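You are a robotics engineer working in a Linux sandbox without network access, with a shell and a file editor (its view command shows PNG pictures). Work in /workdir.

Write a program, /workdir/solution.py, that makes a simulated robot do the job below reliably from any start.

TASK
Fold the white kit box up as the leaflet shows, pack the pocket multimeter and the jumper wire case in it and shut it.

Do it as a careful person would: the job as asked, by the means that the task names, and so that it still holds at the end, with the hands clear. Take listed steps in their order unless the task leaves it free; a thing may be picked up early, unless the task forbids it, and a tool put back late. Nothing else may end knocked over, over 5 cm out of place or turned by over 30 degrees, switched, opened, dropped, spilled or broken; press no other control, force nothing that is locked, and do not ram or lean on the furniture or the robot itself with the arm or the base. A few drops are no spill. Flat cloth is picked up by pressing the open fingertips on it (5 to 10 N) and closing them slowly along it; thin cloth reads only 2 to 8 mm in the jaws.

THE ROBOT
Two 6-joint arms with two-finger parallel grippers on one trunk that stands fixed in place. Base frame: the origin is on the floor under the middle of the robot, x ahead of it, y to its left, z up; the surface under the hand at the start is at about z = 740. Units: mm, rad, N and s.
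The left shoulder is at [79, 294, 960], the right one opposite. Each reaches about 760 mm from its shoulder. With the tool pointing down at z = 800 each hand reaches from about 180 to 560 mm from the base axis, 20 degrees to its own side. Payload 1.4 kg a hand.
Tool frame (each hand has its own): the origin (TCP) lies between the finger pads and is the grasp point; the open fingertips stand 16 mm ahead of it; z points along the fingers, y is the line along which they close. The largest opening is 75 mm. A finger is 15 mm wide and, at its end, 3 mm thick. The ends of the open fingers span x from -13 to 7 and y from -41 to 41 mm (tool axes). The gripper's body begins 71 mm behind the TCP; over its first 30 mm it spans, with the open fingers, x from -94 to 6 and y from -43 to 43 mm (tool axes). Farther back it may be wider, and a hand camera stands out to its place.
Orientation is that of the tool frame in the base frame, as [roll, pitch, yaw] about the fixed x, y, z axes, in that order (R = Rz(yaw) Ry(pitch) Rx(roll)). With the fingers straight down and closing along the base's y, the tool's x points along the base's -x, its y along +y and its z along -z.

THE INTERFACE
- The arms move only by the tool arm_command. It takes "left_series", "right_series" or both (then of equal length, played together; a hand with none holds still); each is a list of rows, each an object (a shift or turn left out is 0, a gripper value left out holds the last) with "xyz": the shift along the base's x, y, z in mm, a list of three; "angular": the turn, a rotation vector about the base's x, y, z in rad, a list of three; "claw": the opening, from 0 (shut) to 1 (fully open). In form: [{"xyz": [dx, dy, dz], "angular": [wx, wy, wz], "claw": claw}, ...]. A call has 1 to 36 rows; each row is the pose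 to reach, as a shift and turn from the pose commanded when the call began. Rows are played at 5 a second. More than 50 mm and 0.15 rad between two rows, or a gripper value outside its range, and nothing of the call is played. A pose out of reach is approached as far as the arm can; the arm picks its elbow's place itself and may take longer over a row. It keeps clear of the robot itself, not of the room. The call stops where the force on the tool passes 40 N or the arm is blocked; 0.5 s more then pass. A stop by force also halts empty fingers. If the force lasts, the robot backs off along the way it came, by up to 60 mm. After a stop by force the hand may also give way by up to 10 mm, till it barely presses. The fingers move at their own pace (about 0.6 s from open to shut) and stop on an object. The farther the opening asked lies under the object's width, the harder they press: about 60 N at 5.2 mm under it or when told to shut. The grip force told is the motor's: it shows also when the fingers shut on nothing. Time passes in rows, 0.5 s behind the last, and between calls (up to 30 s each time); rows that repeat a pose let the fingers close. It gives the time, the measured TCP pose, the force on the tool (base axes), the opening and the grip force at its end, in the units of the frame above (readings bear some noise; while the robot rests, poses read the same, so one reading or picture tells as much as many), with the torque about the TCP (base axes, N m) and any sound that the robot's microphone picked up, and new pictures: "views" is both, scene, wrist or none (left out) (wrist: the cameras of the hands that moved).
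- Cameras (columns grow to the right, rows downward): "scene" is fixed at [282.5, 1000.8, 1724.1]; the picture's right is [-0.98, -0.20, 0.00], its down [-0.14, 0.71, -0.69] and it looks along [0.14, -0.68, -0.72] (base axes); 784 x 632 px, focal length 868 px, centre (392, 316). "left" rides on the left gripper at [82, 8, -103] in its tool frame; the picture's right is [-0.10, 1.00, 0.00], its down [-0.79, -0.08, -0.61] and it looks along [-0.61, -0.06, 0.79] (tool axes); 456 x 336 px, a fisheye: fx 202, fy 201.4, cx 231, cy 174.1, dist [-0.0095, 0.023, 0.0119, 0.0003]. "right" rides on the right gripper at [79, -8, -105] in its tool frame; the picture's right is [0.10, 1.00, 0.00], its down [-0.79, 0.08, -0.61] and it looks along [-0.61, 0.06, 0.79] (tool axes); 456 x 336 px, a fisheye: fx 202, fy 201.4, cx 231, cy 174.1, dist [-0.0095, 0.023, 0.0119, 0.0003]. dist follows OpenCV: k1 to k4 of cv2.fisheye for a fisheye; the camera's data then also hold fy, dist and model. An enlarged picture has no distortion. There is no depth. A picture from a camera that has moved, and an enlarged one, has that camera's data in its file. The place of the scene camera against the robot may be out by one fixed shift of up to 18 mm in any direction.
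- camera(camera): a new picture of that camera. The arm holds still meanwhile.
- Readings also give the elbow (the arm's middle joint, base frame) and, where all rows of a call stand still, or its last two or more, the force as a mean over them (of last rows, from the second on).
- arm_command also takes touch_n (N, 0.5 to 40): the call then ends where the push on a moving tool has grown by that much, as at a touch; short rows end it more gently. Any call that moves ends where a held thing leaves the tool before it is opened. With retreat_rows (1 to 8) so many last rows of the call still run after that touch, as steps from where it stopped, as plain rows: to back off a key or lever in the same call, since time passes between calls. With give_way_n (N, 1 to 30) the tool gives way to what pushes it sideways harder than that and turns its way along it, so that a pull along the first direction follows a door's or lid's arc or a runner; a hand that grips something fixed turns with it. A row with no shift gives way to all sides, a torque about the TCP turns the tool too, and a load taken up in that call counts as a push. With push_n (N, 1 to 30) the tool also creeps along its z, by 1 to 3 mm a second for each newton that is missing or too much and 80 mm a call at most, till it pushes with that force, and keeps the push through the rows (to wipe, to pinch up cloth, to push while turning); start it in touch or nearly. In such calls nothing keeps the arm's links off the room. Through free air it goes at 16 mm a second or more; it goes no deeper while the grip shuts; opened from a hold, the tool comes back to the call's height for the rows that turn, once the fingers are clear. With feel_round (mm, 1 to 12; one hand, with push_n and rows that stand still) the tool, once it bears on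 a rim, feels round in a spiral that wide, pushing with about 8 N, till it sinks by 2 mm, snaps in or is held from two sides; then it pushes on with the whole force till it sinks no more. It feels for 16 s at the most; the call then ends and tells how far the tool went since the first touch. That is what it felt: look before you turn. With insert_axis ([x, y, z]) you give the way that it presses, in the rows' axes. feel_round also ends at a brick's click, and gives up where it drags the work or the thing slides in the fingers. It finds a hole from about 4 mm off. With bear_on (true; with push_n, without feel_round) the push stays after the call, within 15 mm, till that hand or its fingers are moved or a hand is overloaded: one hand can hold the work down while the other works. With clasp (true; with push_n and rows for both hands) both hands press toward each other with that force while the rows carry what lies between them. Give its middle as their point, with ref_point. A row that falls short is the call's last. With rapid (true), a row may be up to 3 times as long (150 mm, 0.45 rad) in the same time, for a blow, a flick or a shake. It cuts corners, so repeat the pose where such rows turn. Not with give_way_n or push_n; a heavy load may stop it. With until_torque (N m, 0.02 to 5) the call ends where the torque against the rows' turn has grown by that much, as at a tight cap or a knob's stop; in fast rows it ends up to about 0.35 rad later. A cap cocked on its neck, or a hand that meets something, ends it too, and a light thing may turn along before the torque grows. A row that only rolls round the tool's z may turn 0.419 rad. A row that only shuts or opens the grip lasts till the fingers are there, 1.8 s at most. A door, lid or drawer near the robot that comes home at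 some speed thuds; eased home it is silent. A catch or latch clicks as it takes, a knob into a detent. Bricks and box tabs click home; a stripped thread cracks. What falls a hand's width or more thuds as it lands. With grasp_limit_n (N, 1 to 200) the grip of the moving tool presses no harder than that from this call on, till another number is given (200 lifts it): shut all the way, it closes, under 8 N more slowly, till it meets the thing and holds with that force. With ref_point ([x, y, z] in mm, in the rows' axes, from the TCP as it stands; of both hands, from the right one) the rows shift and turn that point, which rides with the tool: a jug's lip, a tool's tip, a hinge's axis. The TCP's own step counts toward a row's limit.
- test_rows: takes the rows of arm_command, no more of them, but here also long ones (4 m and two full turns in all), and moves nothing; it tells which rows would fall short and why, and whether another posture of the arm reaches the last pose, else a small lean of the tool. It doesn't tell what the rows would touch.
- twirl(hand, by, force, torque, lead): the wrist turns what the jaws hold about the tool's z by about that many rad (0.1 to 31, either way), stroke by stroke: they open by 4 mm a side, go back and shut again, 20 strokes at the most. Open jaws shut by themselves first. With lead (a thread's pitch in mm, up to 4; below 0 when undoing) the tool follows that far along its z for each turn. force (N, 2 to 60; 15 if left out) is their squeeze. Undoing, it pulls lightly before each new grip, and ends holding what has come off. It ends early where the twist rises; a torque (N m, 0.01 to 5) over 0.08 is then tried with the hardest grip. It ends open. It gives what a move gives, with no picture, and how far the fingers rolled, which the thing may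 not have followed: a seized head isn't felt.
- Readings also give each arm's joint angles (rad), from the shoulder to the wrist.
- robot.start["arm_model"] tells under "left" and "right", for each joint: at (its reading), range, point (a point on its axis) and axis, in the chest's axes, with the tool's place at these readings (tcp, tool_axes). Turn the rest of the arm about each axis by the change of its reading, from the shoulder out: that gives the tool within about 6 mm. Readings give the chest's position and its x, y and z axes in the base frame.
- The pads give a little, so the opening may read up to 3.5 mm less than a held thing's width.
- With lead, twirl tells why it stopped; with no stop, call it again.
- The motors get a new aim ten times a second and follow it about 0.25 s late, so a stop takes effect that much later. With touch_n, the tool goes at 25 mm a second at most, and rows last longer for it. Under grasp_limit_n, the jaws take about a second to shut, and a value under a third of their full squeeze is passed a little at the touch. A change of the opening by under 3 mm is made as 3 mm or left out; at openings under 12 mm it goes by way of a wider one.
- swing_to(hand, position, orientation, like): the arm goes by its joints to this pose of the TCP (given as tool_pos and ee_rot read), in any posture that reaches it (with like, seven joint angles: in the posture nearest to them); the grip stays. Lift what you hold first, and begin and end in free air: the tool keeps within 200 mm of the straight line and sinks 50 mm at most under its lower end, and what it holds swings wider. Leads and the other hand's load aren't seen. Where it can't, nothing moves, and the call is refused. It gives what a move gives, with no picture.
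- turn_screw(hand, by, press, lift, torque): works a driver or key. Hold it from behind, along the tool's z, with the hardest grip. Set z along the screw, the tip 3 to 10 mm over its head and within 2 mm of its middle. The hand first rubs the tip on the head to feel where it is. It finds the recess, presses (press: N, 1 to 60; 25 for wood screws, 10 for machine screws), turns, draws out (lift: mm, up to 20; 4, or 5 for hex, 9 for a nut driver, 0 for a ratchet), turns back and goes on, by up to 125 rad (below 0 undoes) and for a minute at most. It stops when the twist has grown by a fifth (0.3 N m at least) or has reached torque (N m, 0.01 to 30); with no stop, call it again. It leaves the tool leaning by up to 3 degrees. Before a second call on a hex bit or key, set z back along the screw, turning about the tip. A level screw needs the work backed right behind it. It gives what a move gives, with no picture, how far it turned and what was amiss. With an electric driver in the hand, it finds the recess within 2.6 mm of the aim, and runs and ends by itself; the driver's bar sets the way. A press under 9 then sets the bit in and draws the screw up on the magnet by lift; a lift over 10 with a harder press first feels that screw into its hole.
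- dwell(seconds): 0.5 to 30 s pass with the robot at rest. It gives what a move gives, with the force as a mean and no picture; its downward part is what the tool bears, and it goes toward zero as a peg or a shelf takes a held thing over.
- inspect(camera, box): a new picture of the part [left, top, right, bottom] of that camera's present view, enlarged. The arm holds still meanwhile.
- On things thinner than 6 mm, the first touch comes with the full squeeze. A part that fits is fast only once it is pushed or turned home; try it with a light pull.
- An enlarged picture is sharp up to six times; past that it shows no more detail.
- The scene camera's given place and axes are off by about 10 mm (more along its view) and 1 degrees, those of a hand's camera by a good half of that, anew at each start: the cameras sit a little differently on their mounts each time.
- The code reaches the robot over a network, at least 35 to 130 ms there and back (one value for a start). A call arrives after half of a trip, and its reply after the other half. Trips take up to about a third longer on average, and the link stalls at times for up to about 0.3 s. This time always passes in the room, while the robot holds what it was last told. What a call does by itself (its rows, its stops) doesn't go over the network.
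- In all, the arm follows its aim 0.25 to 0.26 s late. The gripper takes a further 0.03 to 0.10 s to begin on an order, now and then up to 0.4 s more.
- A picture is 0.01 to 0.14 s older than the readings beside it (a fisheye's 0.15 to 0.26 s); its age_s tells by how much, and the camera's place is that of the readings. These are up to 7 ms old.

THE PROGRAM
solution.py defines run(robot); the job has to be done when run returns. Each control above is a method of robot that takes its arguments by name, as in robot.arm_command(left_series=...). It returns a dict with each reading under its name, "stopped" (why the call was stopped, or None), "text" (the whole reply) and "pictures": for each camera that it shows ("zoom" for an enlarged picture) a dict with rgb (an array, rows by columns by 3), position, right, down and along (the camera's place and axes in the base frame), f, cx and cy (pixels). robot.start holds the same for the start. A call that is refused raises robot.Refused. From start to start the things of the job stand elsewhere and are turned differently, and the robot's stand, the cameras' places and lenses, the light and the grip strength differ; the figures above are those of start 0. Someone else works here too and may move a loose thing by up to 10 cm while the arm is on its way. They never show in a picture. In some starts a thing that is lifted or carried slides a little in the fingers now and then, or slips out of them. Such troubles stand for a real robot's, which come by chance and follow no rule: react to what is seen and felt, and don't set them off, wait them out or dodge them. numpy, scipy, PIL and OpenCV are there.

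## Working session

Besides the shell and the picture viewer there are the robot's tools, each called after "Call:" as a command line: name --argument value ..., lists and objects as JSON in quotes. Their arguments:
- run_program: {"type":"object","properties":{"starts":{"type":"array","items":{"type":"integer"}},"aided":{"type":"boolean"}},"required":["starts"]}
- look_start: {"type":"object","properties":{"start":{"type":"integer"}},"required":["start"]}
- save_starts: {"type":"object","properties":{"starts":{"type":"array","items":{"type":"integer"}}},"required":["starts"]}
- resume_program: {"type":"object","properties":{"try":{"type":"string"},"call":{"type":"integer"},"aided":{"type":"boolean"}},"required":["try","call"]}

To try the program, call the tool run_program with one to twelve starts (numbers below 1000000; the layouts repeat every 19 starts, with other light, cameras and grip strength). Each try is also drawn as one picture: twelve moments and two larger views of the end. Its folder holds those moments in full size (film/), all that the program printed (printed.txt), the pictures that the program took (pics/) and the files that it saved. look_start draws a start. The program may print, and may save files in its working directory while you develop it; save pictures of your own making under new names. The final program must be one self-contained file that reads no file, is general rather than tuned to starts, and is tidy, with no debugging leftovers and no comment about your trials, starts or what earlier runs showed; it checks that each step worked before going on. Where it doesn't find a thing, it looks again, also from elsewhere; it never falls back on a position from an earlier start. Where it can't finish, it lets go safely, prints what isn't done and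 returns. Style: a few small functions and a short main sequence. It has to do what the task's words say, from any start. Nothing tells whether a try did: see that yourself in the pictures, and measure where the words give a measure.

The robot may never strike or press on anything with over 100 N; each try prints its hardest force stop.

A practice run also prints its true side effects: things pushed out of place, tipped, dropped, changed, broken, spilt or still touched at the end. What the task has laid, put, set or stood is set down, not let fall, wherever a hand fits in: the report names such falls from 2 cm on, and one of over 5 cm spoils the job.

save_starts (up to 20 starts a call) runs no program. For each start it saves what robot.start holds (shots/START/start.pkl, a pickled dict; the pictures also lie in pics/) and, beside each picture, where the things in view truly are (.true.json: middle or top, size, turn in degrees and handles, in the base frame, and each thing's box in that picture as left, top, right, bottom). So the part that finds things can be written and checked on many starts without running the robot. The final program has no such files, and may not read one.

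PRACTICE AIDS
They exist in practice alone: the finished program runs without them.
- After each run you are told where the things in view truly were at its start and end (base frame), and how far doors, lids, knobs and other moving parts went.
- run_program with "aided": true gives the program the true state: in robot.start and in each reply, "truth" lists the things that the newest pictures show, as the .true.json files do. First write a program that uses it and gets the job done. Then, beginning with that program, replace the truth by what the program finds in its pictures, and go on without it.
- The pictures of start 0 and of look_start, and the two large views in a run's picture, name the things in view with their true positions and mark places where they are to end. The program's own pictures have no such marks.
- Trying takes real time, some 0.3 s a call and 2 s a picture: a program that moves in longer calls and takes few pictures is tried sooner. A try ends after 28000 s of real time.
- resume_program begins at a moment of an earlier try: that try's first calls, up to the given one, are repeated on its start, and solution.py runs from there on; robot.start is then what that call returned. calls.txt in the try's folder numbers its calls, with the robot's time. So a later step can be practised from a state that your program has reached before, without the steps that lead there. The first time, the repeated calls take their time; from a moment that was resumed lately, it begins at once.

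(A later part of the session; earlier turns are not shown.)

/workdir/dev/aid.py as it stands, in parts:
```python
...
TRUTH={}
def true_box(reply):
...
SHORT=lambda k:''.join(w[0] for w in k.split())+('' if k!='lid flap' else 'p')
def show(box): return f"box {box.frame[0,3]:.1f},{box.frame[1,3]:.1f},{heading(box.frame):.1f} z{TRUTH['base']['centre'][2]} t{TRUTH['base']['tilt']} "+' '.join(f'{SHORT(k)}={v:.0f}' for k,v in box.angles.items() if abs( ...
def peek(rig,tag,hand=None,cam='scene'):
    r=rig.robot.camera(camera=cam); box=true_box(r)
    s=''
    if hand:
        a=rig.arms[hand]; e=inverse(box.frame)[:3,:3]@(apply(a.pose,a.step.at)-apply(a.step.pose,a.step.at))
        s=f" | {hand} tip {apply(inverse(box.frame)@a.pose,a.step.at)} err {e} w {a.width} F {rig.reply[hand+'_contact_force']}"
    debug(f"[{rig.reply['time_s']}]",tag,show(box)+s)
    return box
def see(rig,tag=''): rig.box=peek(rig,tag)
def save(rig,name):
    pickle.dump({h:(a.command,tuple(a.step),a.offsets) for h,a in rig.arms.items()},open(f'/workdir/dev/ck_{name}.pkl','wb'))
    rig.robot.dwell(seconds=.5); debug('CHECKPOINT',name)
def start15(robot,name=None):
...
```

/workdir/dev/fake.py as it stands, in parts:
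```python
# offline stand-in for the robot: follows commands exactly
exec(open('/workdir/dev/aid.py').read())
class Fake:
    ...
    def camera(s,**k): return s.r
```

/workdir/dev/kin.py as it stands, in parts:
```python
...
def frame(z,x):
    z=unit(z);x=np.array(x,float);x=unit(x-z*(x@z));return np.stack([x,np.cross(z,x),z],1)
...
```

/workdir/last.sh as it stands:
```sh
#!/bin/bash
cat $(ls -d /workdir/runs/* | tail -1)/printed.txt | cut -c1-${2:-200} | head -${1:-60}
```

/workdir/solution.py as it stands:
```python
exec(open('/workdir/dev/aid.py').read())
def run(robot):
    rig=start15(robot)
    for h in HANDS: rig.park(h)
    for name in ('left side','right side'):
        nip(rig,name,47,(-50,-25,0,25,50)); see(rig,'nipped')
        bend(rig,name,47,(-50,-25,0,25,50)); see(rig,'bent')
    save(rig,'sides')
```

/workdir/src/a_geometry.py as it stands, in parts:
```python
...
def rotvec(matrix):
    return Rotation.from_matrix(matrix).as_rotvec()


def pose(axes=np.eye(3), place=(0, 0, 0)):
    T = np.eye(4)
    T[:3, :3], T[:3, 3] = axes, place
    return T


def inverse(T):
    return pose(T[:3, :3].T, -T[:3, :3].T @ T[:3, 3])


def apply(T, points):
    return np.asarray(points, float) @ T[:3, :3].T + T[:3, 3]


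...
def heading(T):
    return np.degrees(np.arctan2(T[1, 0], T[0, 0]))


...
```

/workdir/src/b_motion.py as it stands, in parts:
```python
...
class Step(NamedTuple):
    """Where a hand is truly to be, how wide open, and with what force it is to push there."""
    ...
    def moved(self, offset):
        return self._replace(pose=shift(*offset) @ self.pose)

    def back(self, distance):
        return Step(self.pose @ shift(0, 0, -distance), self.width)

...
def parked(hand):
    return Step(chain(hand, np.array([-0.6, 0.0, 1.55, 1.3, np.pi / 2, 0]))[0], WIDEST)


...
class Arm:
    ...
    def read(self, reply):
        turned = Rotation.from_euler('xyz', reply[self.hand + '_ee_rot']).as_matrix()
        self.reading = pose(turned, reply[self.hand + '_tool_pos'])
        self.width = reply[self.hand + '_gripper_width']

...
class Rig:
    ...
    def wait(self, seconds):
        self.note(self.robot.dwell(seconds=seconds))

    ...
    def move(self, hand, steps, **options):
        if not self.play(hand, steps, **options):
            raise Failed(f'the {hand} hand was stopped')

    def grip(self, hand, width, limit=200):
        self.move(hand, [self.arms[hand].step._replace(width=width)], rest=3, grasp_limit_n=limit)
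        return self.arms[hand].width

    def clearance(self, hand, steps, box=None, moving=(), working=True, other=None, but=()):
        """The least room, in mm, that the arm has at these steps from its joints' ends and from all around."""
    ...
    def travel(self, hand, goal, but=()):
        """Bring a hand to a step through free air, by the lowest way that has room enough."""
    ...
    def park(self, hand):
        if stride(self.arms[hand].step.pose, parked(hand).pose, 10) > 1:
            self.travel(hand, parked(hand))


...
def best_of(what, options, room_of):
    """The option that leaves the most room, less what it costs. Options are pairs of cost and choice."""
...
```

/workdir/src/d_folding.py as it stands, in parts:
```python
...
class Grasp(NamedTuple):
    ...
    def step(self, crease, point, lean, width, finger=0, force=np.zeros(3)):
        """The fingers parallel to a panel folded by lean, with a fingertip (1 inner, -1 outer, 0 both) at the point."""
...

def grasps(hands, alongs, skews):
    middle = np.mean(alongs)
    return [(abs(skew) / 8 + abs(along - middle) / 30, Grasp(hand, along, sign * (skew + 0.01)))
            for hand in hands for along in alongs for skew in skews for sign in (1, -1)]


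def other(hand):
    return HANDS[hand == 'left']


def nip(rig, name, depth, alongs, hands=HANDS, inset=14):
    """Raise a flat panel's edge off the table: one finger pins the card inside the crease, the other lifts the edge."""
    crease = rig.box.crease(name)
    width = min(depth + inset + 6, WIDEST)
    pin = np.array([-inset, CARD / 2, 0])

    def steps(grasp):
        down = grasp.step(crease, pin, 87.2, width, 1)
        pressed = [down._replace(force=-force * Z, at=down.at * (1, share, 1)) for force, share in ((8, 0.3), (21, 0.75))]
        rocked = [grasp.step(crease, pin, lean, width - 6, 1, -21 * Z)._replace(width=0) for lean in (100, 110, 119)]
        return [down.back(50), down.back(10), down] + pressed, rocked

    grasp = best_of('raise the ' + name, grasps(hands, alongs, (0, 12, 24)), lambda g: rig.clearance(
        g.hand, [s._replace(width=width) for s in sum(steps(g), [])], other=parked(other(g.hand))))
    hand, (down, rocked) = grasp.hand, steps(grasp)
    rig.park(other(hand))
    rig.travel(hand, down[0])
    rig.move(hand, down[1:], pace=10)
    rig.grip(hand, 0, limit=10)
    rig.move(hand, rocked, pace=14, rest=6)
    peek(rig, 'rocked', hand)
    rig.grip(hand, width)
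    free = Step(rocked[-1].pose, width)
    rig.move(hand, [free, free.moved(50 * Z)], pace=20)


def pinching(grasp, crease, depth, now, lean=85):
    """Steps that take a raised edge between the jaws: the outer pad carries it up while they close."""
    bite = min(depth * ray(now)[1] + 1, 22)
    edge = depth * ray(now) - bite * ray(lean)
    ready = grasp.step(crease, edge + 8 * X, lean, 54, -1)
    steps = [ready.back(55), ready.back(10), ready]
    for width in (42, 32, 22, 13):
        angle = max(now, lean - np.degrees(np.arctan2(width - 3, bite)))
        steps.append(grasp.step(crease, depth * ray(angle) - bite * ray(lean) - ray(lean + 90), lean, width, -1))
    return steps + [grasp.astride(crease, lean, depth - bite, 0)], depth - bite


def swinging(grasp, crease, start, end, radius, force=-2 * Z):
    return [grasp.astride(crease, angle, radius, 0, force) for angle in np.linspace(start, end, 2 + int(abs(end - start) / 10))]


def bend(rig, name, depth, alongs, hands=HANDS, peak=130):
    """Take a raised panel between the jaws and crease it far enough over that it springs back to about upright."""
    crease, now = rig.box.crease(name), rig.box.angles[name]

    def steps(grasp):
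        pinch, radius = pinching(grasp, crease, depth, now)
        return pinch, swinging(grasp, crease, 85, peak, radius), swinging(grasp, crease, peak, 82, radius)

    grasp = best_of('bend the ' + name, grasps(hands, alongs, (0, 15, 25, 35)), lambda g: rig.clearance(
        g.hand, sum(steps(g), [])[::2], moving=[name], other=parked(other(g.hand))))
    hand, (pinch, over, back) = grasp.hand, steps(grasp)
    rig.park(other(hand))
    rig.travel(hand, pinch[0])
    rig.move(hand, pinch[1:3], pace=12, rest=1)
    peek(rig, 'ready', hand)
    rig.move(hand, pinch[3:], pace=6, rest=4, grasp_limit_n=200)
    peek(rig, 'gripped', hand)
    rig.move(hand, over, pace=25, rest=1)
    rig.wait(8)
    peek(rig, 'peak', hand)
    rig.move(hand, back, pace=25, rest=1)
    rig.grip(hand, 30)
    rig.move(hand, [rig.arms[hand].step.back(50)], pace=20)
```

View /workdir/runs/021_start15/film.png

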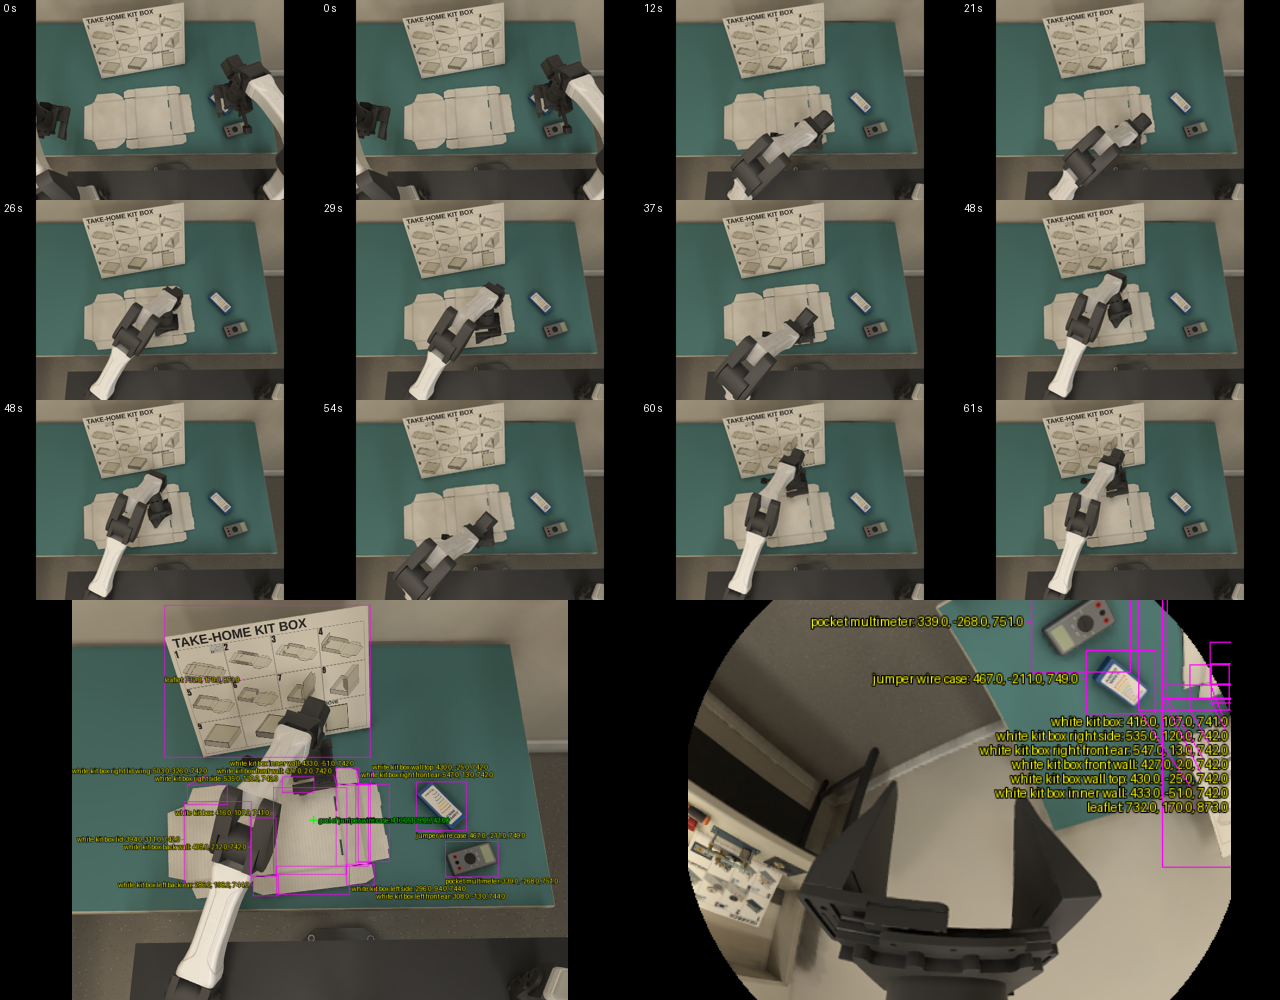

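```bash
cd /workdir && for r in 013 014 015 016; do echo == $r; cat runs/${r}_start15/solution.py | cut -c1-200; cat runs/${r}_start15/printed.txt | cut -c1-190 | head -14; done
```

```text
== 013
import sys; sys.path.insert(0,'/workdir/dev')
from x15 import *
def run(robot):
    b=Bot(robot); b.scene=robot.start['pictures']['scene']
    W=62
    def Lh(phi,z=3,f=0,at=W/2,u=-86):
        a=-d(phi)
        T=tool([u,0,z],(np.sin(a),0,-np.cos(a)),(0,1,0),tip=(-1,W/2,16))
        return CF('left',T,(0,0,-f),(-1,at,16))
    def see(tag): b.cam('left'); b.angles(tag)
    b.move(left=Lh(-3,80),v=45,claw=W/75)
    b.move(left=[Lh(-3,10),Lh(-3,3),Lh(-3,3,10,10),Lh(-3,3,22,W/2-4)],v=8,w=.04)
    b.move(left=b.cmd['left'],claw=0,hold=8,grasp_limit_n=10)
    b.move(left=[Lh(p,3,22) for p in (10,20,30,35)],v=6,w=.03,hold=2); b.show('left'); see('pinched')
    b.move(left=b.cmd['left'],claw=1,hold=4); see('released')
    b.move(left=[Lh(35,3,0),Lh(35,60,0),Lh(0,80,0,u=-120)],v=20)
    def Rh(z,f=0): return CF('right',tool([50,-50,z],(0.0,0.7,-1),(-1,-.3,0)),(0,0,-f))
    a=d(40); tip=(-1,-37.5,16)
    def P(u,z): return C('left',tool([u,40,z],(np.sin(a),0,-np.cos(a)),(0,1,0),tip=tip))
    b.move(left=P(-160,60),v=45); see('rest')
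    b.move(right=Rh(60),claw=0,v=45,grasp_limit_n=200)
    b.move(right=[Rh(10),Rh(4),Rh(4,15)],v=10,hold=2)
    b.move(left=[P(-155,10),P(-152,4)],v=15)
    b.move(left=[P(-135,5),P(-128,12)],v=3); see('under')
    def arc(t,r=33): return P(-96.6-r*np.cos(d(t))-1.5*np.sin(d(t)),1.5+r*np.sin(d(t))-1.5*np.cos(d(t)))
    last=25
    for t in (60,90,90,120,140,165,165):
        b.move(left=[arc(x) for x in np.arange(last,t+1,5)],v=6,hold=2); b.show('left',t); print(b.r['left_mean force']); see(f'push {t}')
        last=max(10,t-65)
        b.move(left=[arc(x) for x in np.arange(t,last-1,-5)],v=6,hold=2); see(f'back')
        if t in (90,165): b.note(robot.dwell(seconds=20)); see('waited')
 left t 20.3 at [298.4 100.7 770.3] err [-31.8  11.4  61.1] deg [5.6 9.5 3.4] F [2.2, -2.3, 20.2] w 43.4 7.9
pinched {'left side': 38.9} [407.0, 105.0, 741.0] 5.0 0
released {'left side': 18.0} [407.0, 105.0, 741.0] 5.0 0
rest {'left side': 18.0} [408.0, 105.0, 741.0] 5.0 0
under {'left side': 21.6} [408.0, 105.0, 741.0] 5.0 0
60 left t 40.3 at [295.1 141.1 794.9] err [-11.4   1.4 -10.5] deg [-0.3  2.8 -0.5] F [-1.4, -0.9, -2.7] w 75.0 0.5
[-1.85, -0.35, -4.18]
push 60 {'left side': 37.4} [408.0, 106.0, 742.0] 5.0 0
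back {'left side': 20.3} [408.0, 106.0, 741.0] 5.0 0
90 left t 48.0 at [304.2 148.6 796.4] err [-18.5   7.5 -14.2] deg [ 1.2  4.7 -0.8] F [-4.6, -0.6, -1.2] w 75.0 0.3
[-4.63, 0.44, -1.33]
push 90 {'left side': 42.8} [411.0, 109.0, 741.0] 2.0 0
back {'left side': 24.0} [411.0, 109.0, 741.0] 2.0 0
waited {'left side': 23.9} [411.0, 109.0, 741.0] 2.0 0
== 014
import sys; sys.path.insert(0,'/workdir/dev')
from x15 import *
def run(robot):
    b=Bot(robot); b.scene=robot.start['pictures']['scene']
    W=62
    def Lh(phi,z=3,f=0,at=W/2,u=-86):
        a=-d(phi)
        T=tool([u,0,z],(np.sin(a),0,-np.cos(a)),(0,1,0),tip=(-1,W/2,16))
        return CF('left',T,(0,0,-f),(-1,at,16))
    def see(tag): b.cam('left'); b.angles(tag)
    b.move(left=Lh(-3,80),v=45,claw=W/75)
    b.move(left=[Lh(-3,10),Lh(-3,3),Lh(-3,3,10,10),Lh(-3,3,22,W/2-4)],v=8,w=.04)
    b.move(left=b.cmd['left'],claw=0,hold=8,grasp_limit_n=10)
    b.move(left=[Lh(p,3,22) for p in (10,20,30,35)],v=6,w=.03,hold=2); b.show('left'); see('pinched')
    b.move(left=b.cmd['left'],claw=1,hold=4); see('released')
    b.move(left=[Lh(35,3,0),Lh(35,60,0),Lh(0,80,0,u=-120)],v=20)
    def G(al,s,f=0):
        a=d(al); e=np.array([-np.cos(a),0,np.sin(a)])
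        return CF('left',tool(np.array([-96.6,0,1.5])+s*e,-e,(0,1,0)),(0,0,-f))
    b.move(left=G(50,80),claw=62/75,v=40); see('rest')
    b.move(left=G(50,30),v=10,hold=2); see('in')
    b.move(left=G(50,30),claw=0,hold=6,grasp_limit_n=200); b.show('left'); see('gripped'); b.look([330,105,760],120)
    last=50
    for t in (70,90,110,120,130,140,150):
        b.move(left=[G(x,30,2) for x in np.arange(last,t+1,5)],v=10,hold=2); b.show('left',t); see(f'turn {t}')
        if t>=90:
            b.move(left=b.cmd['left'],claw=1,hold=5); see('open')
            if t in (90,120): b.note(robot.dwell(seconds=20)); see('waited')
            b.move(left=b.cmd['left'],claw=0,hold=5); see('shut')
        last=t
 left t 20.3 at [298.4 100.7 770.3] err [-31.8  11.4  61.1] deg [5.6 9.5 3.4] F [2.2, -2.3, 20.2] w 43.4 7.9
pinched {'left side': 38.9} [407.0, 105.0, 741.0] 5.0 0
released {'left side': 18.0} [407.0, 105.0, 741.0] 5.0 0
Traceback (most recent call last):
  File "solution.py", line 20, in run
    b.move(left=G(50,80),claw=62/75,v=40); see('rest')
    ~~~~~~^^^^^^^^^^^^^^^^^^^^^^^^^^^^^^^
  File "/workdir/dev/lib.py", line 39, in move
    if 'out of reach' in r['text']: raise RuntimeError([l for l in r['text'].split('\n') if 'reach' in l])
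                                    ^^^^^^^^^^^^^^^^^^^^^^^^^^^^^^^^^^^^^^^^^^^^^^^^^^^^^^^^^^^^^^^^^^^^^^
== 015
import sys; sys.path.insert(0,'/workdir/dev')
from x15 import *
def run(robot):
    b=Bot(robot)
    def see(tag): b.cam('left'); b.angles(tag)
    def G(al,th,r,w,f=0,up=0):
        a=d(al);t=d(th); e=np.array([-np.cos(a),0,np.sin(a)])
        p=np.array([-96.6-r*np.cos(t)+1.5*np.sin(t),0,1.5+r*np.sin(t)+1.5*np.cos(t)])
        return CF('left',tool(p+up*e,-e,(0,1,0),tip=(-1,w/2,16)),(0,0,-f))
    b.move(left=G(68,18,23,36,0,50),claw=36/75,v=40); see('rest')
    b.move(left=G(68,18,23,36,0,1),v=10,hold=2); see('in'); b.show('left'); print(true(b,'left',(-1,18,16)),true(b,'left',(-1,-18,16)))
    b.move(left=[G(68,30,23,22,2),G(68,50,23,12,2),G(68,68,23,3,2)],v=30,claw=0,hold=4,grasp_limit_n=200); b.show('left'); see('gripped')
    last=68
    for t in (90,100,110,120,130,140):
        b.move(left=[G(x,x,23,3,2) for x in np.linspace(last,t,4)],v=10,hold=2); b.show('left',t); see(f'turn {t}')
        b.move(left=b.cmd['left'],claw=.7,hold=5); see('open')
        if t in (90,120): b.note(robot.dwell(seconds=20)); see('waited')
        b.move(left=b.cmd['left'],claw=0,hold=5); see('shut')
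        last=t
rest {'left side': 18.0} [408.0, 105.0, 742.0] 5.0 0
in {'left side': 18.0} [408.0, 105.0, 742.0] 5.0 0
 left t 29.0 at [262.6  95.8 763.6] err [-2.4  0.2  4. ] deg [ 0.5 -0.3 -0.1] F [-1.8, 0.4, 3.6] w 36.2 0.4
[-120.7    0.5   15.2] [-154.     0.6    1.5]
 left t 31.0 at [288.8  98.5 790.7] err [-1.4 -1.5 16.8] deg [ 0.9 -1.4  0.4] F [-5.6, -1.0, 12.9] w 2.1 50.8
gripped {'left side': 65.1} [412.0, 105.0, 741.0] 4.0 0
90 left t 33.5 at [308.8 100.  796. ] err [ 1.9  0.  17.7] deg [ 1.2 -1.7 -0.1] F [-2.4, -1.1, 8.8] w 1.9 50.9
turn 90 {'left side': 87.4} [412.0, 105.0, 741.0] 4.0 0
open {'left side': 42.9} [422.0, 106.0, 741.0] 5.0 0
waited {'left side': 42.9} [422.0, 106.0, 741.0] 5.0 0
shut {'left side': 81.4} [434.0, 110.0, 741.0] 6.0 0
100 left t 60.5 at [334.  101.3 796.6] err [18.5  1.4 18.7] deg [ 1.3 -5.   1. ] F [1.0, 1.7, 9.3] w 2.1 50.8
turn 100 {'left side': 91.6} [434.0, 110.0, 741.0] 6.0 0
open {'left side': 47.0} [436.0, 110.0, 741.0] 6.0 0
== 016
import sys; sys.path.insert(0,'/workdir/dev')
from x15 import *
import x15
def run(robot):
    b=Bot(robot)
    def see(tag): b.cam('left'); b.angles(tag)
    def G(al,th,r,w,f=0,up=0):
        a=d(al);t=d(th); e=np.array([-np.cos(a),0,np.sin(a)])
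        p=np.array([-96.6-r*np.cos(t)+1.5*np.sin(t),0,1.5+r*np.sin(t)+1.5*np.cos(t)])
        return CF('left',tool(p+up*e,-e,(0,1,0),tip=(-1,w/2,16)),(0,0,-f))
    b.move(left=G(68,18,23,36,0,50),claw=36/75,v=40)
    b.move(left=G(68,18,23,36,0,1),v=10,hold=2)
    b.move(left=[G(68,30,23,22,2),G(68,50,23,12,2),G(68,68,23,3,2)],v=30,claw=0,hold=4,grasp_limit_n=200); b.show('left'); see('gripped')
    b.move(left=[G(x,x,23,3,2) for x in np.linspace(68,95,4)],v=10,hold=2); see('95')
    b.move(left=[G(x,x,23,3,2) for x in np.linspace(95,60,4)],v=10,hold=2); see('60')
    b.move(left=b.cmd['left'],claw=.5,hold=5); see('open')
    b.move(left=G(68,60,23,3,0,70),v=20); see('up')
    c=b.truth['box']; x15.B[:]=pose(rot([0,0,d(c['yaw'])]),[*c['centre'][:2],740])
    def Rh(z,f=0): return CF('right',tool([55,-15,z],(0.0,0.0,-1),(-1,0,0)),(0,0,-f))
    def P(u,z,F=(0,0,0)): return CF('left',tool([u,25,z],(0.25,0,-1),(0,1,0),tip=(-1,3,16)),F)
    b.move(left=P(-160,80),claw=0,v=30)
    b.move(right=Rh(60),claw=1,v=45)
    b.move(right=[Rh(10),Rh(4),Rh(4,22)],v=10,hold=2)
    def arc(t,r=36,f=None):
        if f is None: f=max(0,(t-45)/100*9)
        return P(-96.6-r*np.cos(d(t))-1.5*np.sin(d(t)),1.5+r*np.sin(d(t))-1.5*np.cos(d(t)),f*np.array([np.sin(d(t)),0,np.cos(d(t))]))
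    b.move(left=[P(-150,22),arc(35)],v=15)
    for t,hold in ((110,0),(110,20),(130,0),(130,20),(150,0),(150,0),(150,20),(175,0),(175,20)):
        b.move(left=[arc(x) for x in np.arange(40,t+1,5)],v=10,hold=2); b.show('left',t); print(b.r['left_mean force']); see(f'push {t}')
        if hold: b.note(robot.dwell(seconds=hold)); see('held')
        b.move(left=[arc(x) for x in np.arange(t,34,-5)],v=10,hold=2); see(f'back')
 left t 30.9 at [287.7  97.3 790.5] err [-2.5 -2.7 16.6] deg [ 0.8 -1.3  0.4] F [-7.6, -0.5, 13.1] w 2.1 51.1
gripped {'left side': 65.6} [409.0, 105.0, 741.0] 4.0 0
95 {'left side': 92.7} [410.0, 105.0, 741.0] 4.0 0
60 {'left side': 59.5} [411.0, 104.0, 741.0] 4.0 0
open {'left side': 46.8} [411.0, 104.0, 741.0] 4.0 0
up {'left side': 46.8} [411.0, 104.0, 741.0] 4.0 0
Traceback (most recent call last):
  File "solution.py", line 22, in run
    b.move(right=Rh(60),claw=1,v=45)
                 ~~^^^^
```

```bash
cd /workdir && python - <<'EOF'
s=open('src/d_folding.py').read()
s=s.replace('''    rig.move(hand, down[1:], pace=10)
    rig.grip(hand, 0, limit=10)
    rig.move(hand, rocked, pace=14, rest=6)
    peek(rig, 'rocked', hand)
''','''    for s in down[1:]:
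        rig.move(hand, [s], pace=10)
        peek(rig, 'down', hand, None)
    rig.move(hand, [down[-1]._replace(width=0)], grasp_limit_n=SQUEEZE)
    peek(rig, 'shut', hand)
    for s in rocked:
        rig.move(hand, [s], pace=14)
        peek(rig, 'rocked', hand)
''').replace("for lean in (100, 110, 119)","for lean in (93, 100, 110, 119)")
open('src/d_folding.py','w').write(s)
s=open('dev/aid.py').read()
s=s.replace('''    r=rig.robot.camera(camera=cam); box=true_box(r)
''','''    box=true_box(rig.robot.camera(camera=cam)) if cam else rig.box
''').replace('''        a=rig.arms[hand]; e=inverse(box.frame)[:3,:3]@(apply(a.pose,a.step.at)-apply(a.step.pose,a.step.at))
        s=f" | {hand} tip {apply(inverse(box.frame)@a.pose,a.step.at)} err {e} w {a.width} F {rig.reply[hand+'_contact_force']}"
''','''        a=rig.arms[hand]; B=inverse(box.frame); e=B[:3,:3]@(a.pose[:3,3]-a.step.pose[:3,3]); de=np.degrees(B[:3,:3]@rotvec(a.pose[:3,:3]@a.step.pose[:3,:3].T))
        s=f" | {hand[0]} {apply(B@a.pose,(5,a.width/2,16))}{apply(B@a.pose,(5,-a.width/2,16))} e{e}{de} w{a.width} F{np.round(rig.reply[hand+'_contact_force']).astype(int)}"
        s=' '.join(s.split())
''').replace('''f"box {box.frame[0,3]:.1f},{box.frame[1,3]:.1f},{heading(box.frame):.1f} z{TRUTH['base']['centre'][2]} t{TRUTH['base']['tilt']} "''','''f"{box.frame[0,3]:.0f},{box.frame[1,3]:.0f},{heading(box.frame):.1f} "+(f"z{TRUTH['base']['centre'][2]} t{TRUTH['base']['tilt']} " if TRUTH['base']['centre'][2]>742 else '')''')
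open('dev/aid.py','w').write(s)
EOF
cat > solution.py <<'EOF'
exec(open('/workdir/dev/aid.py').read())
SQUEEZE=10
def run(robot):
    rig=start15(robot)
    for h in HANDS: rig.park(h)
    save(rig,'parked')
    for name in ('left side','right side'):
        nip(rig,name,47,(-50,-25,0,25,50)); see(rig,'nipped')
EOF
```

```text
(no output)
```

Call:
run_program --starts '[15]' --aided true

```text
start 15: the program crashed; ended at 54 s after 38 calls; force stops 0; side effects: kit box is still touched; picture: runs/022_start15/film.png
truly, at the start (base frame, mm): white kit box middle [408.0, 105.0, 741.0], turned 5.0 degrees; pocket multimeter middle [339.0, -268.0, 751.0], turned -165.0 degrees; white kit box inside top [408.0, 107.0, 743.0], turned 5.0 degrees; jumper wire case middle [467.0, -211.0, 749.0], turned 131.0 degrees; white kit box inner wall middle [421.0, -53.0, 741.0], turned to 0.0 degrees (shut 90.0, open 0.0); white kit box wall top middle [419.0, -26.0, 741.0], turned to -0.0 degrees (shut 90.0, open 0.0); white kit box left front ear middle [297.0, -12.0, 741.0], turned to -0.0 degrees (shut 90.0, open 0.0); white kit box lid flap middle [383.0, 405.0, 741.0], turned to 0.0 degrees (shut 90.0, open 0.0); white kit box front wall middle [417.0, 0.0, 741.0], turned to -0.0 degrees (shut 90.0, open 0.0); white kit box left lid wing middle [281.0, 304.0, 741.0], turned to 0.0 degrees (shut 90.0, open 0.0); white kit box lid middle [391.0, 310.0, 741.0], turned to 0.0 degrees (shut 90.0, open 0.0); white kit box right front ear middle [537.0, 8.0, 741.0], turned to -0.0 degrees (shut 90.0, open 0.0); white kit box left back ear middle [280.0, 200.0, 741.0], turned to 0.0 degrees (shut 90.0, open 0.0); white kit box left side middle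 [288.0, 95.0, 741.0], turned to 0.0 degrees (shut 90.0, open 0.0); white kit box right lid wing middle [501.0, 322.0, 741.0], turned to 0.0 degrees (shut 90.0, open 0.0); white kit box back wall middle [399.0, 210.0, 741.0], turned to -0.0 degrees (shut 90.0, open 0.0)
truly, at the end (base frame, mm): white kit box middle [407.0, 105.0, 741.0], turned 5.0 degrees; pocket multimeter middle [339.0, -268.0, 751.0], turned -165.0 degrees; white kit box inside top [407.0, 107.0, 743.0], turned 5.0 degrees; jumper wire case middle [467.0, -211.0, 749.0], turned 131.0 degrees; white kit box right side middle [527.0, 115.0, 742.0], turned to 0.1 degrees (shut 90.0, open 0.0); white kit box right back ear middle [518.0, 219.0, 742.0], turned to 0.1 degrees (shut 90.0, open 0.0); white kit box right front ear middle [535.0, 8.0, 742.0], turned to 0.1 degrees (shut 90.0, open 0.0); white kit box front wall middle [416.0, 0.0, 742.0], turned to 0.0 degrees (shut 90.0, open 0.0); white kit box back wall middle [399.0, 210.0, 742.0], turned to 0.1 degrees (shut 90.0, open 0.0); white kit box wall top middle [418.0, -27.0, 742.0], turned to -0.0 degrees (shut 90.0, open 0.0); white kit box inner wall middle [420.0, -53.0, 742.0], turned to -0.0 degrees (shut 90.0, open 0.0); white kit box right lid wing middle [500.0, 322.0, 742.0], turned to 0.0 degrees (shut 90.0, open 0.0); leaflet middle [732.0, 170.0, 873.0], turned -79.0 degrees; white kit box left side middle [288.0, 96.0, 747.0], turned to 14.6 degrees (shut 90.0, open 0.0); white kit box lid middle [391.0, 310.0, 742.0], turned to -0.1 degrees (shut 90.0, open 0.0); white kit box left back ear middle [280.0, 200.0, 747.0], turned to 0.0 degrees (shut 90.0, open 0.0)
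truly, parts that move: white kit box inner wall turns from 90 (shut) to 0 (open) degrees: 0 at the start, 0 to 0 on the way, -0 at the end; white kit box wall top turns from 90 (shut) to 0 (open) degrees: -0 at the start, -0 to -0 on the way, -0 at the end; white kit box left front ear turns from 90 (shut) to 0 (open) degrees: -0 at the start, -0 to 0.1 on the way, 0.1 at the end; white kit box lid flap turns from 90 (shut) to 0 (open) degrees: 0 at the start, 0 to 0 on the way, 0 at the end; white kit box front wall turns from 90 (shut) to 0 (open) degrees: -0 at the start, -0 to -0 on the way, 0 at the end; white kit box left lid wing turns from 90 (shut) to 0 (open) degrees: 0 at the start, 0 to 0.1 on the way, 0.1 at the end; white kit box lid turns from 90 (shut) to 0 (open) degrees: 0 at the start, -0.1 to 0 on the way, -0.1 at the end; white kit box right front ear turns from 90 (shut) to 0 (open) degrees: -0 at the start, -0 to 0.1 on the way, 0.1 at the end
 F[ 0 -2 22]
[26.2] rocked 407,105,4.6 ls=16| l [-86. -2.8 0.2][-144.6 -2.7 10.6] e[-3.9 -2.5 -2.9][-0.1 0.1 -0.1] w59.5 F[-2 0 22]
[28.2] rocked 407,105,4.6 ls=29| l [-85. -2.8 0.5][-139.6 -2.7 20.5] e[-2.3 -2.3 -2.9][-0.4 0.1 -0.1] w58.2 F[-2 0 22]
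[29.7] rocked 407,105,4.6 ls=40| l [-84.9 -2.9 0.5][-134.4 -2.6 27.8] e[-1.7 -2.3 -3.5][-0.6 -0.2 -0. ] w56.5 F[-3 2 22]
[32.9] nipped 407,105,4.6 ls=15
plan raise the right side (20, ('left', 0, 12.0)) 51.2 stand
[37.7] down 407,105,4.6 ls=15| l [150.6 1.8 12.4][84.1 2. 15.2] e[ 0.7 -0.1 2.7][-0.3 -0.4 -0.2] w66.6 F[ 1 -1 1]
[38.4] down 407,105,4.6 ls=15| l [149.7 -0.4 2. ][83.1 -0.1 5.2] e[ 0.3 -0.2 2.2][-0.1 -0.1 -0.2] w66.6 F[-1 0 0]
[39.4] down 407,105,4.6 ls=15| l [148.8 2.5 -2.1][82.5 2.4 1.1] e[-0.4 2.3 -1.9][ 0.5 -0. 0. ] w66.4 F[-3 1 8]
[40.5] down 407,105,4.6 ls=15| l [148.3 2.5 -5.2][82.3 2.6 -2. ] e[-0.7 2.3 -5. ][ 1. 0. -0.1] w66.1 F[-6 0 22]
[46.1] shut 407,105,4.7 ls=15| l [144.8 2.6 -5. ][85.4 2.7 -2.2] e[-1. 2.4 -5. ][ 0.9 -0.2 -0.1] w59.4 F[ 0 0 22]
[47.4] rocked 407,105,4.7 ls=15| l [132.1 2.6 -0.1][85.2 2.5 -1.9] e[-4.2 2.6 -5.6][-0. 0.8 0.2] w46.9 F[ 1 -1 21]
[48.8] rocked 407,105,4.7 ls=15| l [110.6 3.4 1.5][85.5 3.3 -1.7] e[-13.8 3.1 -8.3][0.6 2.7 0.4] w25.3 F[-4 0 24]
[50.3] rocked 407,105,4.6 ls=15| l [85. 3.6 -2. ][85. 3.6 -2. ] e[-24.9 3.2 -15. ][ 1.3 5.1 -0.3] w0.0 F[-3 -2 24]
[51.8] rocked 407,105,4.6 ls=15| l [82.8 4.8 -2.7][82.8 4.8 -2.7] e[-25.2 4.5 -19.9][ 1.6 5. -0.7] w0.0 F[-4 -2 22]
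STOP stopped in row 4 (left hand): the arm was blocked (hand on something outside); the commanded pose is now the measured one []
Traceback (most recent call last):
  File "solution.py", line 8, in run
    nip(rig,name,47,(-50,-25,0,25,50)); see(rig,'nipped')
    ~~~^^^^^^^^^^^^^^^^^^^^^^^^^^^^^^^
  File "/workdir/src/d_folding.py", line 59, in nip
    rig.grip(hand, width)
    ~~~~~~~~^^^^^^^^^^^^^
  File "/workdir/src/b_motion.py", line 110, in grip
    self.move(hand, [self.arms[hand].step._replace(width=width)], rest=3, grasp_limit_n=limit)
    ~~~~~~~~~^^^^^^^^^^^^^^^^^^^^^^^^^^^^^^^^^^^^^^^^^^^^^^^^^^^^^^^^^^^^^^^^^^^^^^^^^^^^^^^^^
  File "/workdir/src/b_motion.py", line 107, in move
    raise Failed(f'the {hand} hand was stopped')
<run_path>.Failed: the left hand was stopped
```

```bash
cd /workdir && ./last.sh 12; grep -n "" runs/022_start15/calls.txt | head -8
```

```text
[0.0] start 408,105,4.7 
CHECKPOINT parked
plan raise the left side (20, ('left', 0, -0.0)) 53.9 base
[14.8] down 408,105,4.7 | l [-84.4 -2.9 13.5][-151.3 -3.4 10.3] e[-1.3 -3.1 0.6][-0.3 0.1 0.4] w67.0 F[0 0 2]
[15.8] down 408,105,4.7 | l [-83.3 -2.7 3.9][-150.2 -3. 0.8] e[-0.6 -2.8 1.1][-0.3 0.1 0.3] w67.0 F[-1 -1 0]
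[16.5] down 408,105,4.7 | l [-84.5 -3.3 1.6][-151.4 -3.3 -0.8] e[-1.7 -3.1 -0.9][-0.7 0.7 0. ] w66.9 F[ 1 0 10]
[17.5] down 408,105,4.7 | l [-87.9 -2.3 -0.8][-154.8 -2.2 -2.5] e[-4.9 -2. -2.9][-0.7 1.4 -0.2] w66.9 F[ 1 -2 23]
[23.1] shut 407,105,4.7 | l [-87.3 -3.1 -0.2][-147.9 -3. -2.2] e[-2.5 -2.8 -2.5][-0.8 0.9 -0.1] w60.6 F[ 1 -1 22]
[25.0] rocked 407,105,4.6 ls=7| l [-86.1 -2.9 0.2][-146. -2.9 4. ] e[-4. -2.5 -2.5][-0.4 0.7 -0.1] w60.0 F[ 0 -2 22]
[26.2] rocked 407,105,4.6 ls=16| l [-86. -2.8 0.2][-144.6 -2.7 10.6] e[-3.9 -2.5 -2.9][-0.1 0.1 -0.1] w59.5 F[-2 0 22]
[28.2] rocked 407,105,4.6 ls=29| l [-85. -2.8 0.5][-139.6 -2.7 20.5] e[-2.3 -2.3 -2.9][-0.4 0.1 -0.1] w58.2 F[-2 0 22]
[29.7] rocked 407,105,4.6 ls=40| l [-84.9 -2.9 0.5][-134.4 -2.6 27.8] e[-1.7 -2.3 -3.5][-0.6 -0.2 -0. ] w56.5 F[-3 2 22]
1:1 0.1 s camera
2:2 3.1 s arm_command
3:3 6.1 s arm_command
4:4 7.2 s dwell
5:5 13.2 s arm_command
6:6 14.8 s arm_command
7:7 15.8 s arm_command
8:8 16.5 s arm_command
```

```bash
cd /workdir && python - <<'EOF'
s=open('src/d_folding.py').read()
i=s.index('def nip(');j=s.index('def pinching(')
s=s[:i]+'''def nip(rig, name, depth, alongs, hands=HANDS, inset=14):
    """Raise a flat panel's edge off the table: one finger pins the card inside the crease, the other lifts the edge."""
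    crease = rig.box.crease(name)
    width = min(depth + inset + 6, WIDEST)
    pin = np.array([-inset, CARD / 2, 0])

    def steps(grasp):
        down = grasp.step(crease, pin, 87.2, width, 1)
        pressed = [down._replace(force=-force * Z, at=down.at * (1, share, 1)) for force, share in ((8, 0.2), (20, 0.55))]
        rocked = [grasp.step(crease, pin, lean, width - 7, 1, -20 * Z) for lean in (88, 91, 100, 110, 119)]
        return [down.back(50), down.back(10), down] + pressed, rocked

    grasp = best_of('raise the ' + name, grasps(hands, alongs, (0, 12, 24), 2), lambda g: rig.clearance(
        g.hand, sum(steps(g), []), other=parked(other(g.hand))))
    hand, (down, rocked) = grasp.hand, steps(grasp)
    rocked = [step._replace(width=0) for step in rocked]
    rig.park(other(hand))
    rig.travel(hand, down[0])
    rig.move(hand, down[1:], pace=10)
    rig.move(hand, [down[-1]._replace(width=0)], grasp_limit_n=13)
    peek(rig, 'shut', hand, None)
    rig.move(hand, rocked[:2], pace=2.5)
    peek(rig, 'rocked', hand, None)
    rig.move(hand, rocked[2:], pace=12)
    rig.wait(4)
    peek(rig, 'rocked', hand)
    held = rig.arms[hand].width
    free = Step(rocked[-1].pose, min(held + 10, WIDEST))
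    rig.move(hand, [rocked[-1]._replace(width=free.width), free, free.moved(50 * Z)], pace=20, grasp_limit_n=200)
    return held > depth - 15


'''+s[j:]
s=s.replace('''def grasps(hands, alongs, skews):
    middle = np.mean(alongs)
    return [(abs(skew) / 8 +''','''def grasps(hands, alongs, skews, cheap_skew=8):
    middle = np.mean(alongs)
    return [(skew / cheap_skew +''')
open('src/d_folding.py','w').write(s)
EOF
cat > solution.py <<'EOF'
exec(open('/workdir/dev/aid.py').read())
def run(robot):
    rig=start15(robot,'parked')
    for name in ('left side','right side'):
        for k in range(3):
            ok=nip(rig,name,47,(-50,-25,0,25,50)); see(rig,'nipped')
            if ok: break
        bend(rig,name,47,(-50,-25,0,25,50)); see(rig,'bent')
    save(rig,'sides')
EOF
```

```text
(no output)
```

Call:
resume_program --try "022_start15" --call 4 --aided true

```text
start 15: the program ran to its end; ended at 159 s after 62 calls; force stops 0; side effects: none; picture: runs/023_start15/film.png
truly, at the start (base frame, mm): white kit box middle [408.0, 105.0, 741.0], turned 5.0 degrees; pocket multimeter middle [339.0, -268.0, 751.0], turned -165.0 degrees; white kit box inside top [408.0, 107.0, 743.0], turned 5.0 degrees; jumper wire case middle [467.0, -211.0, 749.0], turned 131.0 degrees; white kit box inner wall middle [421.0, -53.0, 741.0], turned to 0.0 degrees (shut 90.0, open 0.0); white kit box wall top middle [419.0, -26.0, 741.0], turned to -0.0 degrees (shut 90.0, open 0.0); white kit box left front ear middle [297.0, -12.0, 741.0], turned to -0.0 degrees (shut 90.0, open 0.0); white kit box lid flap middle [383.0, 405.0, 741.0], turned to 0.0 degrees (shut 90.0, open 0.0); white kit box front wall middle [417.0, 0.0, 741.0], turned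 to -0.0 degrees (shut 90.0, open 0.0); white kit box left lid wing middle [281.0, 304.0, 741.0], turned to 0.0 degrees (shut 90.0, open 0.0); white kit box lid middle [391.0, 310.0, 741.0], turned to 0.0 degrees (shut 90.0, open 0.0); white kit box right front ear middle [537.0, 8.0, 741.0], turned to -0.0 degrees (shut 90.0, open 0.0); white kit box left back ear middle [280.0, 200.0, 741.0], turned to 0.0 degrees (shut 90.0, open 0.0); white kit box left side middle [288.0, 95.0, 741.0], turned to 0.0 degrees (shut 90.0, open 0.0); white kit box right lid wing middle [501.0, 322.0, 741.0], turned to 0.0 degrees (shut 90.0, open 0.0); white kit box back wall middle [399.0, 210.0, 741.0], turned to -0.0 degrees (shut 90.0, open 0.0)
truly, at the end (base frame, mm): white kit box middle [399.0, 106.0, 742.0], turned 4.0 degrees; pocket multimeter middle [339.0, -268.0, 751.0], turned -165.0 degrees; white kit box inside top [399.0, 107.0, 743.0], turned 4.0 degrees; jumper wire case middle [467.0, -211.0, 749.0], turned 131.0 degrees; white kit box right side middle [518.0, 114.0, 750.0], turned to 20.3 degrees (shut 90.0, open 0.0); white kit box right back ear middle [510.0, 218.0, 750.0], turned to 0.2 degrees (shut 90.0, open 0.0); white kit box right front ear middle [525.0, 7.0, 750.0], turned to 0.3 degrees (shut 90.0, open 0.0); white kit box back wall middle [392.0, 211.0, 742.0], turned to -0.0 degrees (shut 90.0, open 0.0); white kit box front wall middle [407.0, 1.0, 742.0], turned to 0.3 degrees (shut 90.0, open 0.0); leaflet middle [732.0, 170.0, 873.0], turned -79.0 degrees; white kit box wall top middle [408.0, -26.0, 742.0], turned to -0.0 degrees (shut 90.0, open 0.0); white kit box right lid wing middle [494.0, 321.0, 742.0], turned to 0.1 degrees (shut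 90.0, open 0.0); white kit box inner wall middle [410.0, -53.0, 742.0], turned to -0.0 degrees (shut 90.0, open 0.0); white kit box left side middle [297.0, 98.0, 764.0], turned to 74.4 degrees (shut 90.0, open 0.0); white kit box lid middle [385.0, 310.0, 741.0], turned to 0.0 degrees (shut 90.0, open 0.0); white kit box left back ear middle [289.0, 203.0, 764.0], turned to 0.1 degrees (shut 90.0, open 0.0)
truly, parts that move: white kit box inner wall turns from 90 (shut) to 0 (open) degrees: 0 at the start, 0 to 0 on the way, -0 at the end; white kit box wall top turns from 90 (shut) to 0 (open) degrees: -0 at the start, -0 to -0 on the way, -0 at the end; white kit box left front ear turns from 90 (shut) to 0 (open) degrees: -0 at the start, -0 to 0.3 on the way, 0.2 at the end; white kit box lid flap turns from 90 (shut) to 0 (open) degrees: 0 at the start, 0 to 0 on the way, 0 at the end; white kit box front wall turns from 90 (shut) to 0 (open) degrees: -0 at the start, -0 to 0.5 on the way, 0.3 at the end; white kit box left lid wing turns from 90 (shut) to 0 (open) degrees: 0 at the start, 0 to 0.2 on the way, 0.2 at the end; white kit box lid turns from 90 (shut) to 0 (open) degrees: 0 at the start, -0.2 to 0 on the way, 0 at the end; white kit box right front ear turns from 90 (shut) to 0 (open) degrees: -0 at the start, -0 to 0.3 on the way, 0.3 at the end
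2 0.1][-147.9 -1.3 1.9] e[-6.3 -1.2 -2.5][-0.4 0.8 0.2] w57.6 F[-3 -1 22]
[32.9] rocked 407,105,4.7 ls=11| l [-91.2 -3. 0.9][-91.2 -3. 0.9] e[ 15.5 -3. -16.1][-1.7 -3.3 -1.4] w0.0 F[ 3 1 16]
[35.0] nipped 407,105,4.7 ls=11
plan raise the left side (20, ('left', 0, -0.0)) 52.7 left side
[44.9] shut 407,105,4.7 ls=11| l [-90.2 -1.1 0.1][-147.6 -1. -1.8] e[-2.6 -1. -2.2][-0.3 0.9 -0.1] w57.4 F[ 0 0 22]
[47.2] rocked 407,105,4.7 ls=11| l [-89.4 -0.7 0.3][-146.7 -0.7 1.3] e[-5.4 -0.6 -2.7][-0.2 0. -0.1] w57.3 F[-1 0 20]
[55.5] rocked 410,105,5.2 ls=42| l [-99.4 0.1 1.4][-136.7 0.5 23.1] e[-5.8 -0.6 -5.5][-0.2 1.2 -0.1] w43.2 F[-1 0 19]
[57.5] nipped 410,105,5.1 ls=19
plan bend the left side (20, ('left', 0, -15.0)) 28.0 joints
[61.3] ready 410,105,5.1 ls=19| l [-95.3 0.8 5.7][-148.2 0.9 1.1] e[-1. 0.8 0.5][ 0. 0. -0.2] w53.1 F[-1 0 0]
[64.8] gripped 416,106,5.9 ls=81| l [-101.9 1.6 34. ][-104.5 1.6 33.7] e[2.3 0.1 1.6][-0. -1. 0.6] w2.6 F[-2 1 1]
[76.4] peak 416,106,5.8 ls=128| l [-79.4 2.9 26.6][-81.2 2.9 28.1] e[2.4 1.8 2.4][ 0.5 -1. -0. ] w2.4 F[0 0 4]
[83.3] bent 416,106,5.8 ls=75
plan raise the right side (20, ('left', -50, 0.0)) 27.4 joints
[94.9] shut 416,106,5.8 ls=75| l [142. 48.5 -5.1][89. 48.3 -2.4] e[-0.5 -1.5 -5. ][-0.5 0.1 0.2] w53.1 F[ 2 -1 22]
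[97.3] rocked 416,106,5.8 ls=75| l [141.4 46.4 -1.3][88.3 46.3 -2.2] e[ 2.2 -3.3 -5.2][-1.4 -0. 0.1] w53.1 F[ 2 0 20]
[106.3] rocked 415,105,5.6 rs=10 ls=75| l [94.5 49.7 -2.1][94.5 49.7 -2.1] e[-14.6 -1.1 -19.2][-0.5 3.1 -0.1] w0.0 F[-1 0 16]
[108.8] nipped 414,105,5.7 rs=9 ls=75
plan raise the right side (20, ('left', -50, 0.0)) 30.4 joints
[119.3] shut 414,105,5.7 rs=9 ls=75| l [141.7 49.1 -5.1][90. 48.7 -2.4] e[-0.1 -1.1 -5.1][-0. 0.2 0.4] w51.8 F[ 0 0 19]
[121.7] rocked 414,105,5.7 rs=9 ls=75| l [141.6 47.7 -0.6][90.1 47.4 -2.1] e[ 3.1 -2.2 -4.8][-0.8 -0.7 0.3] w51.5 F[ 1 -1 21]
[129.8] rocked 414,105,5.6 rs=41 ls=74| l [129.1 49.4 18.3][91.1 48.9 -2.7] e[ 1. -0.9 -9.6][-1.2 0.1 -0.1] w43.4 F[ 3 -1 18]
[132.1] nipped 414,105,5.6 rs=19 ls=74
plan bend the right side (20, ('left', 0, 15.0)) 21.0 joints
[135.8] ready 414,105,5.6 rs=19 ls=74| l [147.8 1.6 3.7][94.7 1.6 8.1] e[0.5 1.6 3. ][ 0.1 -0.2 -0.1] w53.3 F[-1 1 0]
[139.3] gripped 399,106,4.1 rs=20 ls=74| l [113.7 3. 28.9][113.7 3. 28.9] e[ 0.1 2. -3.2][ 0.2 0.5 -0.1] w0.0 F[1 0 1]
[150.9] peak 399,106,4.1 rs=20 ls=74| l [82.7 6.2 13.1][82.7 6.2 13.1] e[ -7.8 5.6 -11.4][0.9 2.9 0.2] w0.0 F[0 0 0]
[157.8] bent 399,106,4.1 rs=20 ls=74
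CHECKPOINT sides
```

```bash
cd /workdir && python - <<'EOF'
s=open('src/d_folding.py').read()
i=s.index('def pinching(');j=s.index('def swinging(')
s=s[:i]+'''def pinching(grasp, crease, depth, now, lean=84):
    """Steps that take a raised edge between the jaws: the outer pad carries it up while they close."""
    bite = min(depth * ray(now)[1], 22)
    ready = grasp.step(crease, depth * ray(now) - (bite + 1.5) * ray(lean) + 9 * X, lean, 56, -1)
    closing = []
    for width in (32, 20, 11, 3):
        angle = max(now, lean - np.degrees(np.arctan2(width - 3, bite)))
        step = grasp.step(crease, depth * ray(angle) - bite * ray(lean) - ray(lean + 90), lean, width, -1, -3 * Z)
        closing.append(step._replace(width=0))
    return [ready.back(55), ready.back(10), ready._replace(force=-3 * Z)], closing, depth - bite


def pinch(rig, hand, opened, closing):
    rig.travel(hand, opened[0])
    rig.move(hand, opened[1:], pace=12, rest=1)
    peek(rig, 'ready', hand, None)
    rig.move(hand, closing[:1], pace=50, grasp_limit_n=14)
    rig.wait(1.5)
    peek(rig, 'wedged', hand)
    rig.move(hand, closing[1:], pace=3)
    held = rig.grip(hand, 0)
    peek(rig, 'gripped', hand)
    return 1 < held < 7


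'''+s[j:]
s=s.replace('''        pinch, radius = pinching(grasp, crease, depth, now)
        return pinch, swinging''','''        opened, closing, radius = pinching(grasp, crease, depth, now)
        return opened, closing, swinging''').replace("hand, (pinch, over, back) =","hand, (opened, closing, over, back) =")
i=s.index("    rig.travel(hand, pinch[0])");j=s.index("    rig.move(hand, over,")
s=s[:i]+"    pinch(rig, hand, opened, closing)\n"+s[j:]
s=s.replace("inset=14","inset=17").replace("grasp_limit_n=13","grasp_limit_n=10")
s=s.replace("rest=3, grasp","rest=1, grasp")
open('src/d_folding.py','w').write(s)
s=open('src/b_motion.py').read()
s=s.replace("rest=3, grasp","rest=1, grasp")
open('src/b_motion.py','w').write(s)
EOF
```

```text
(no output)
```

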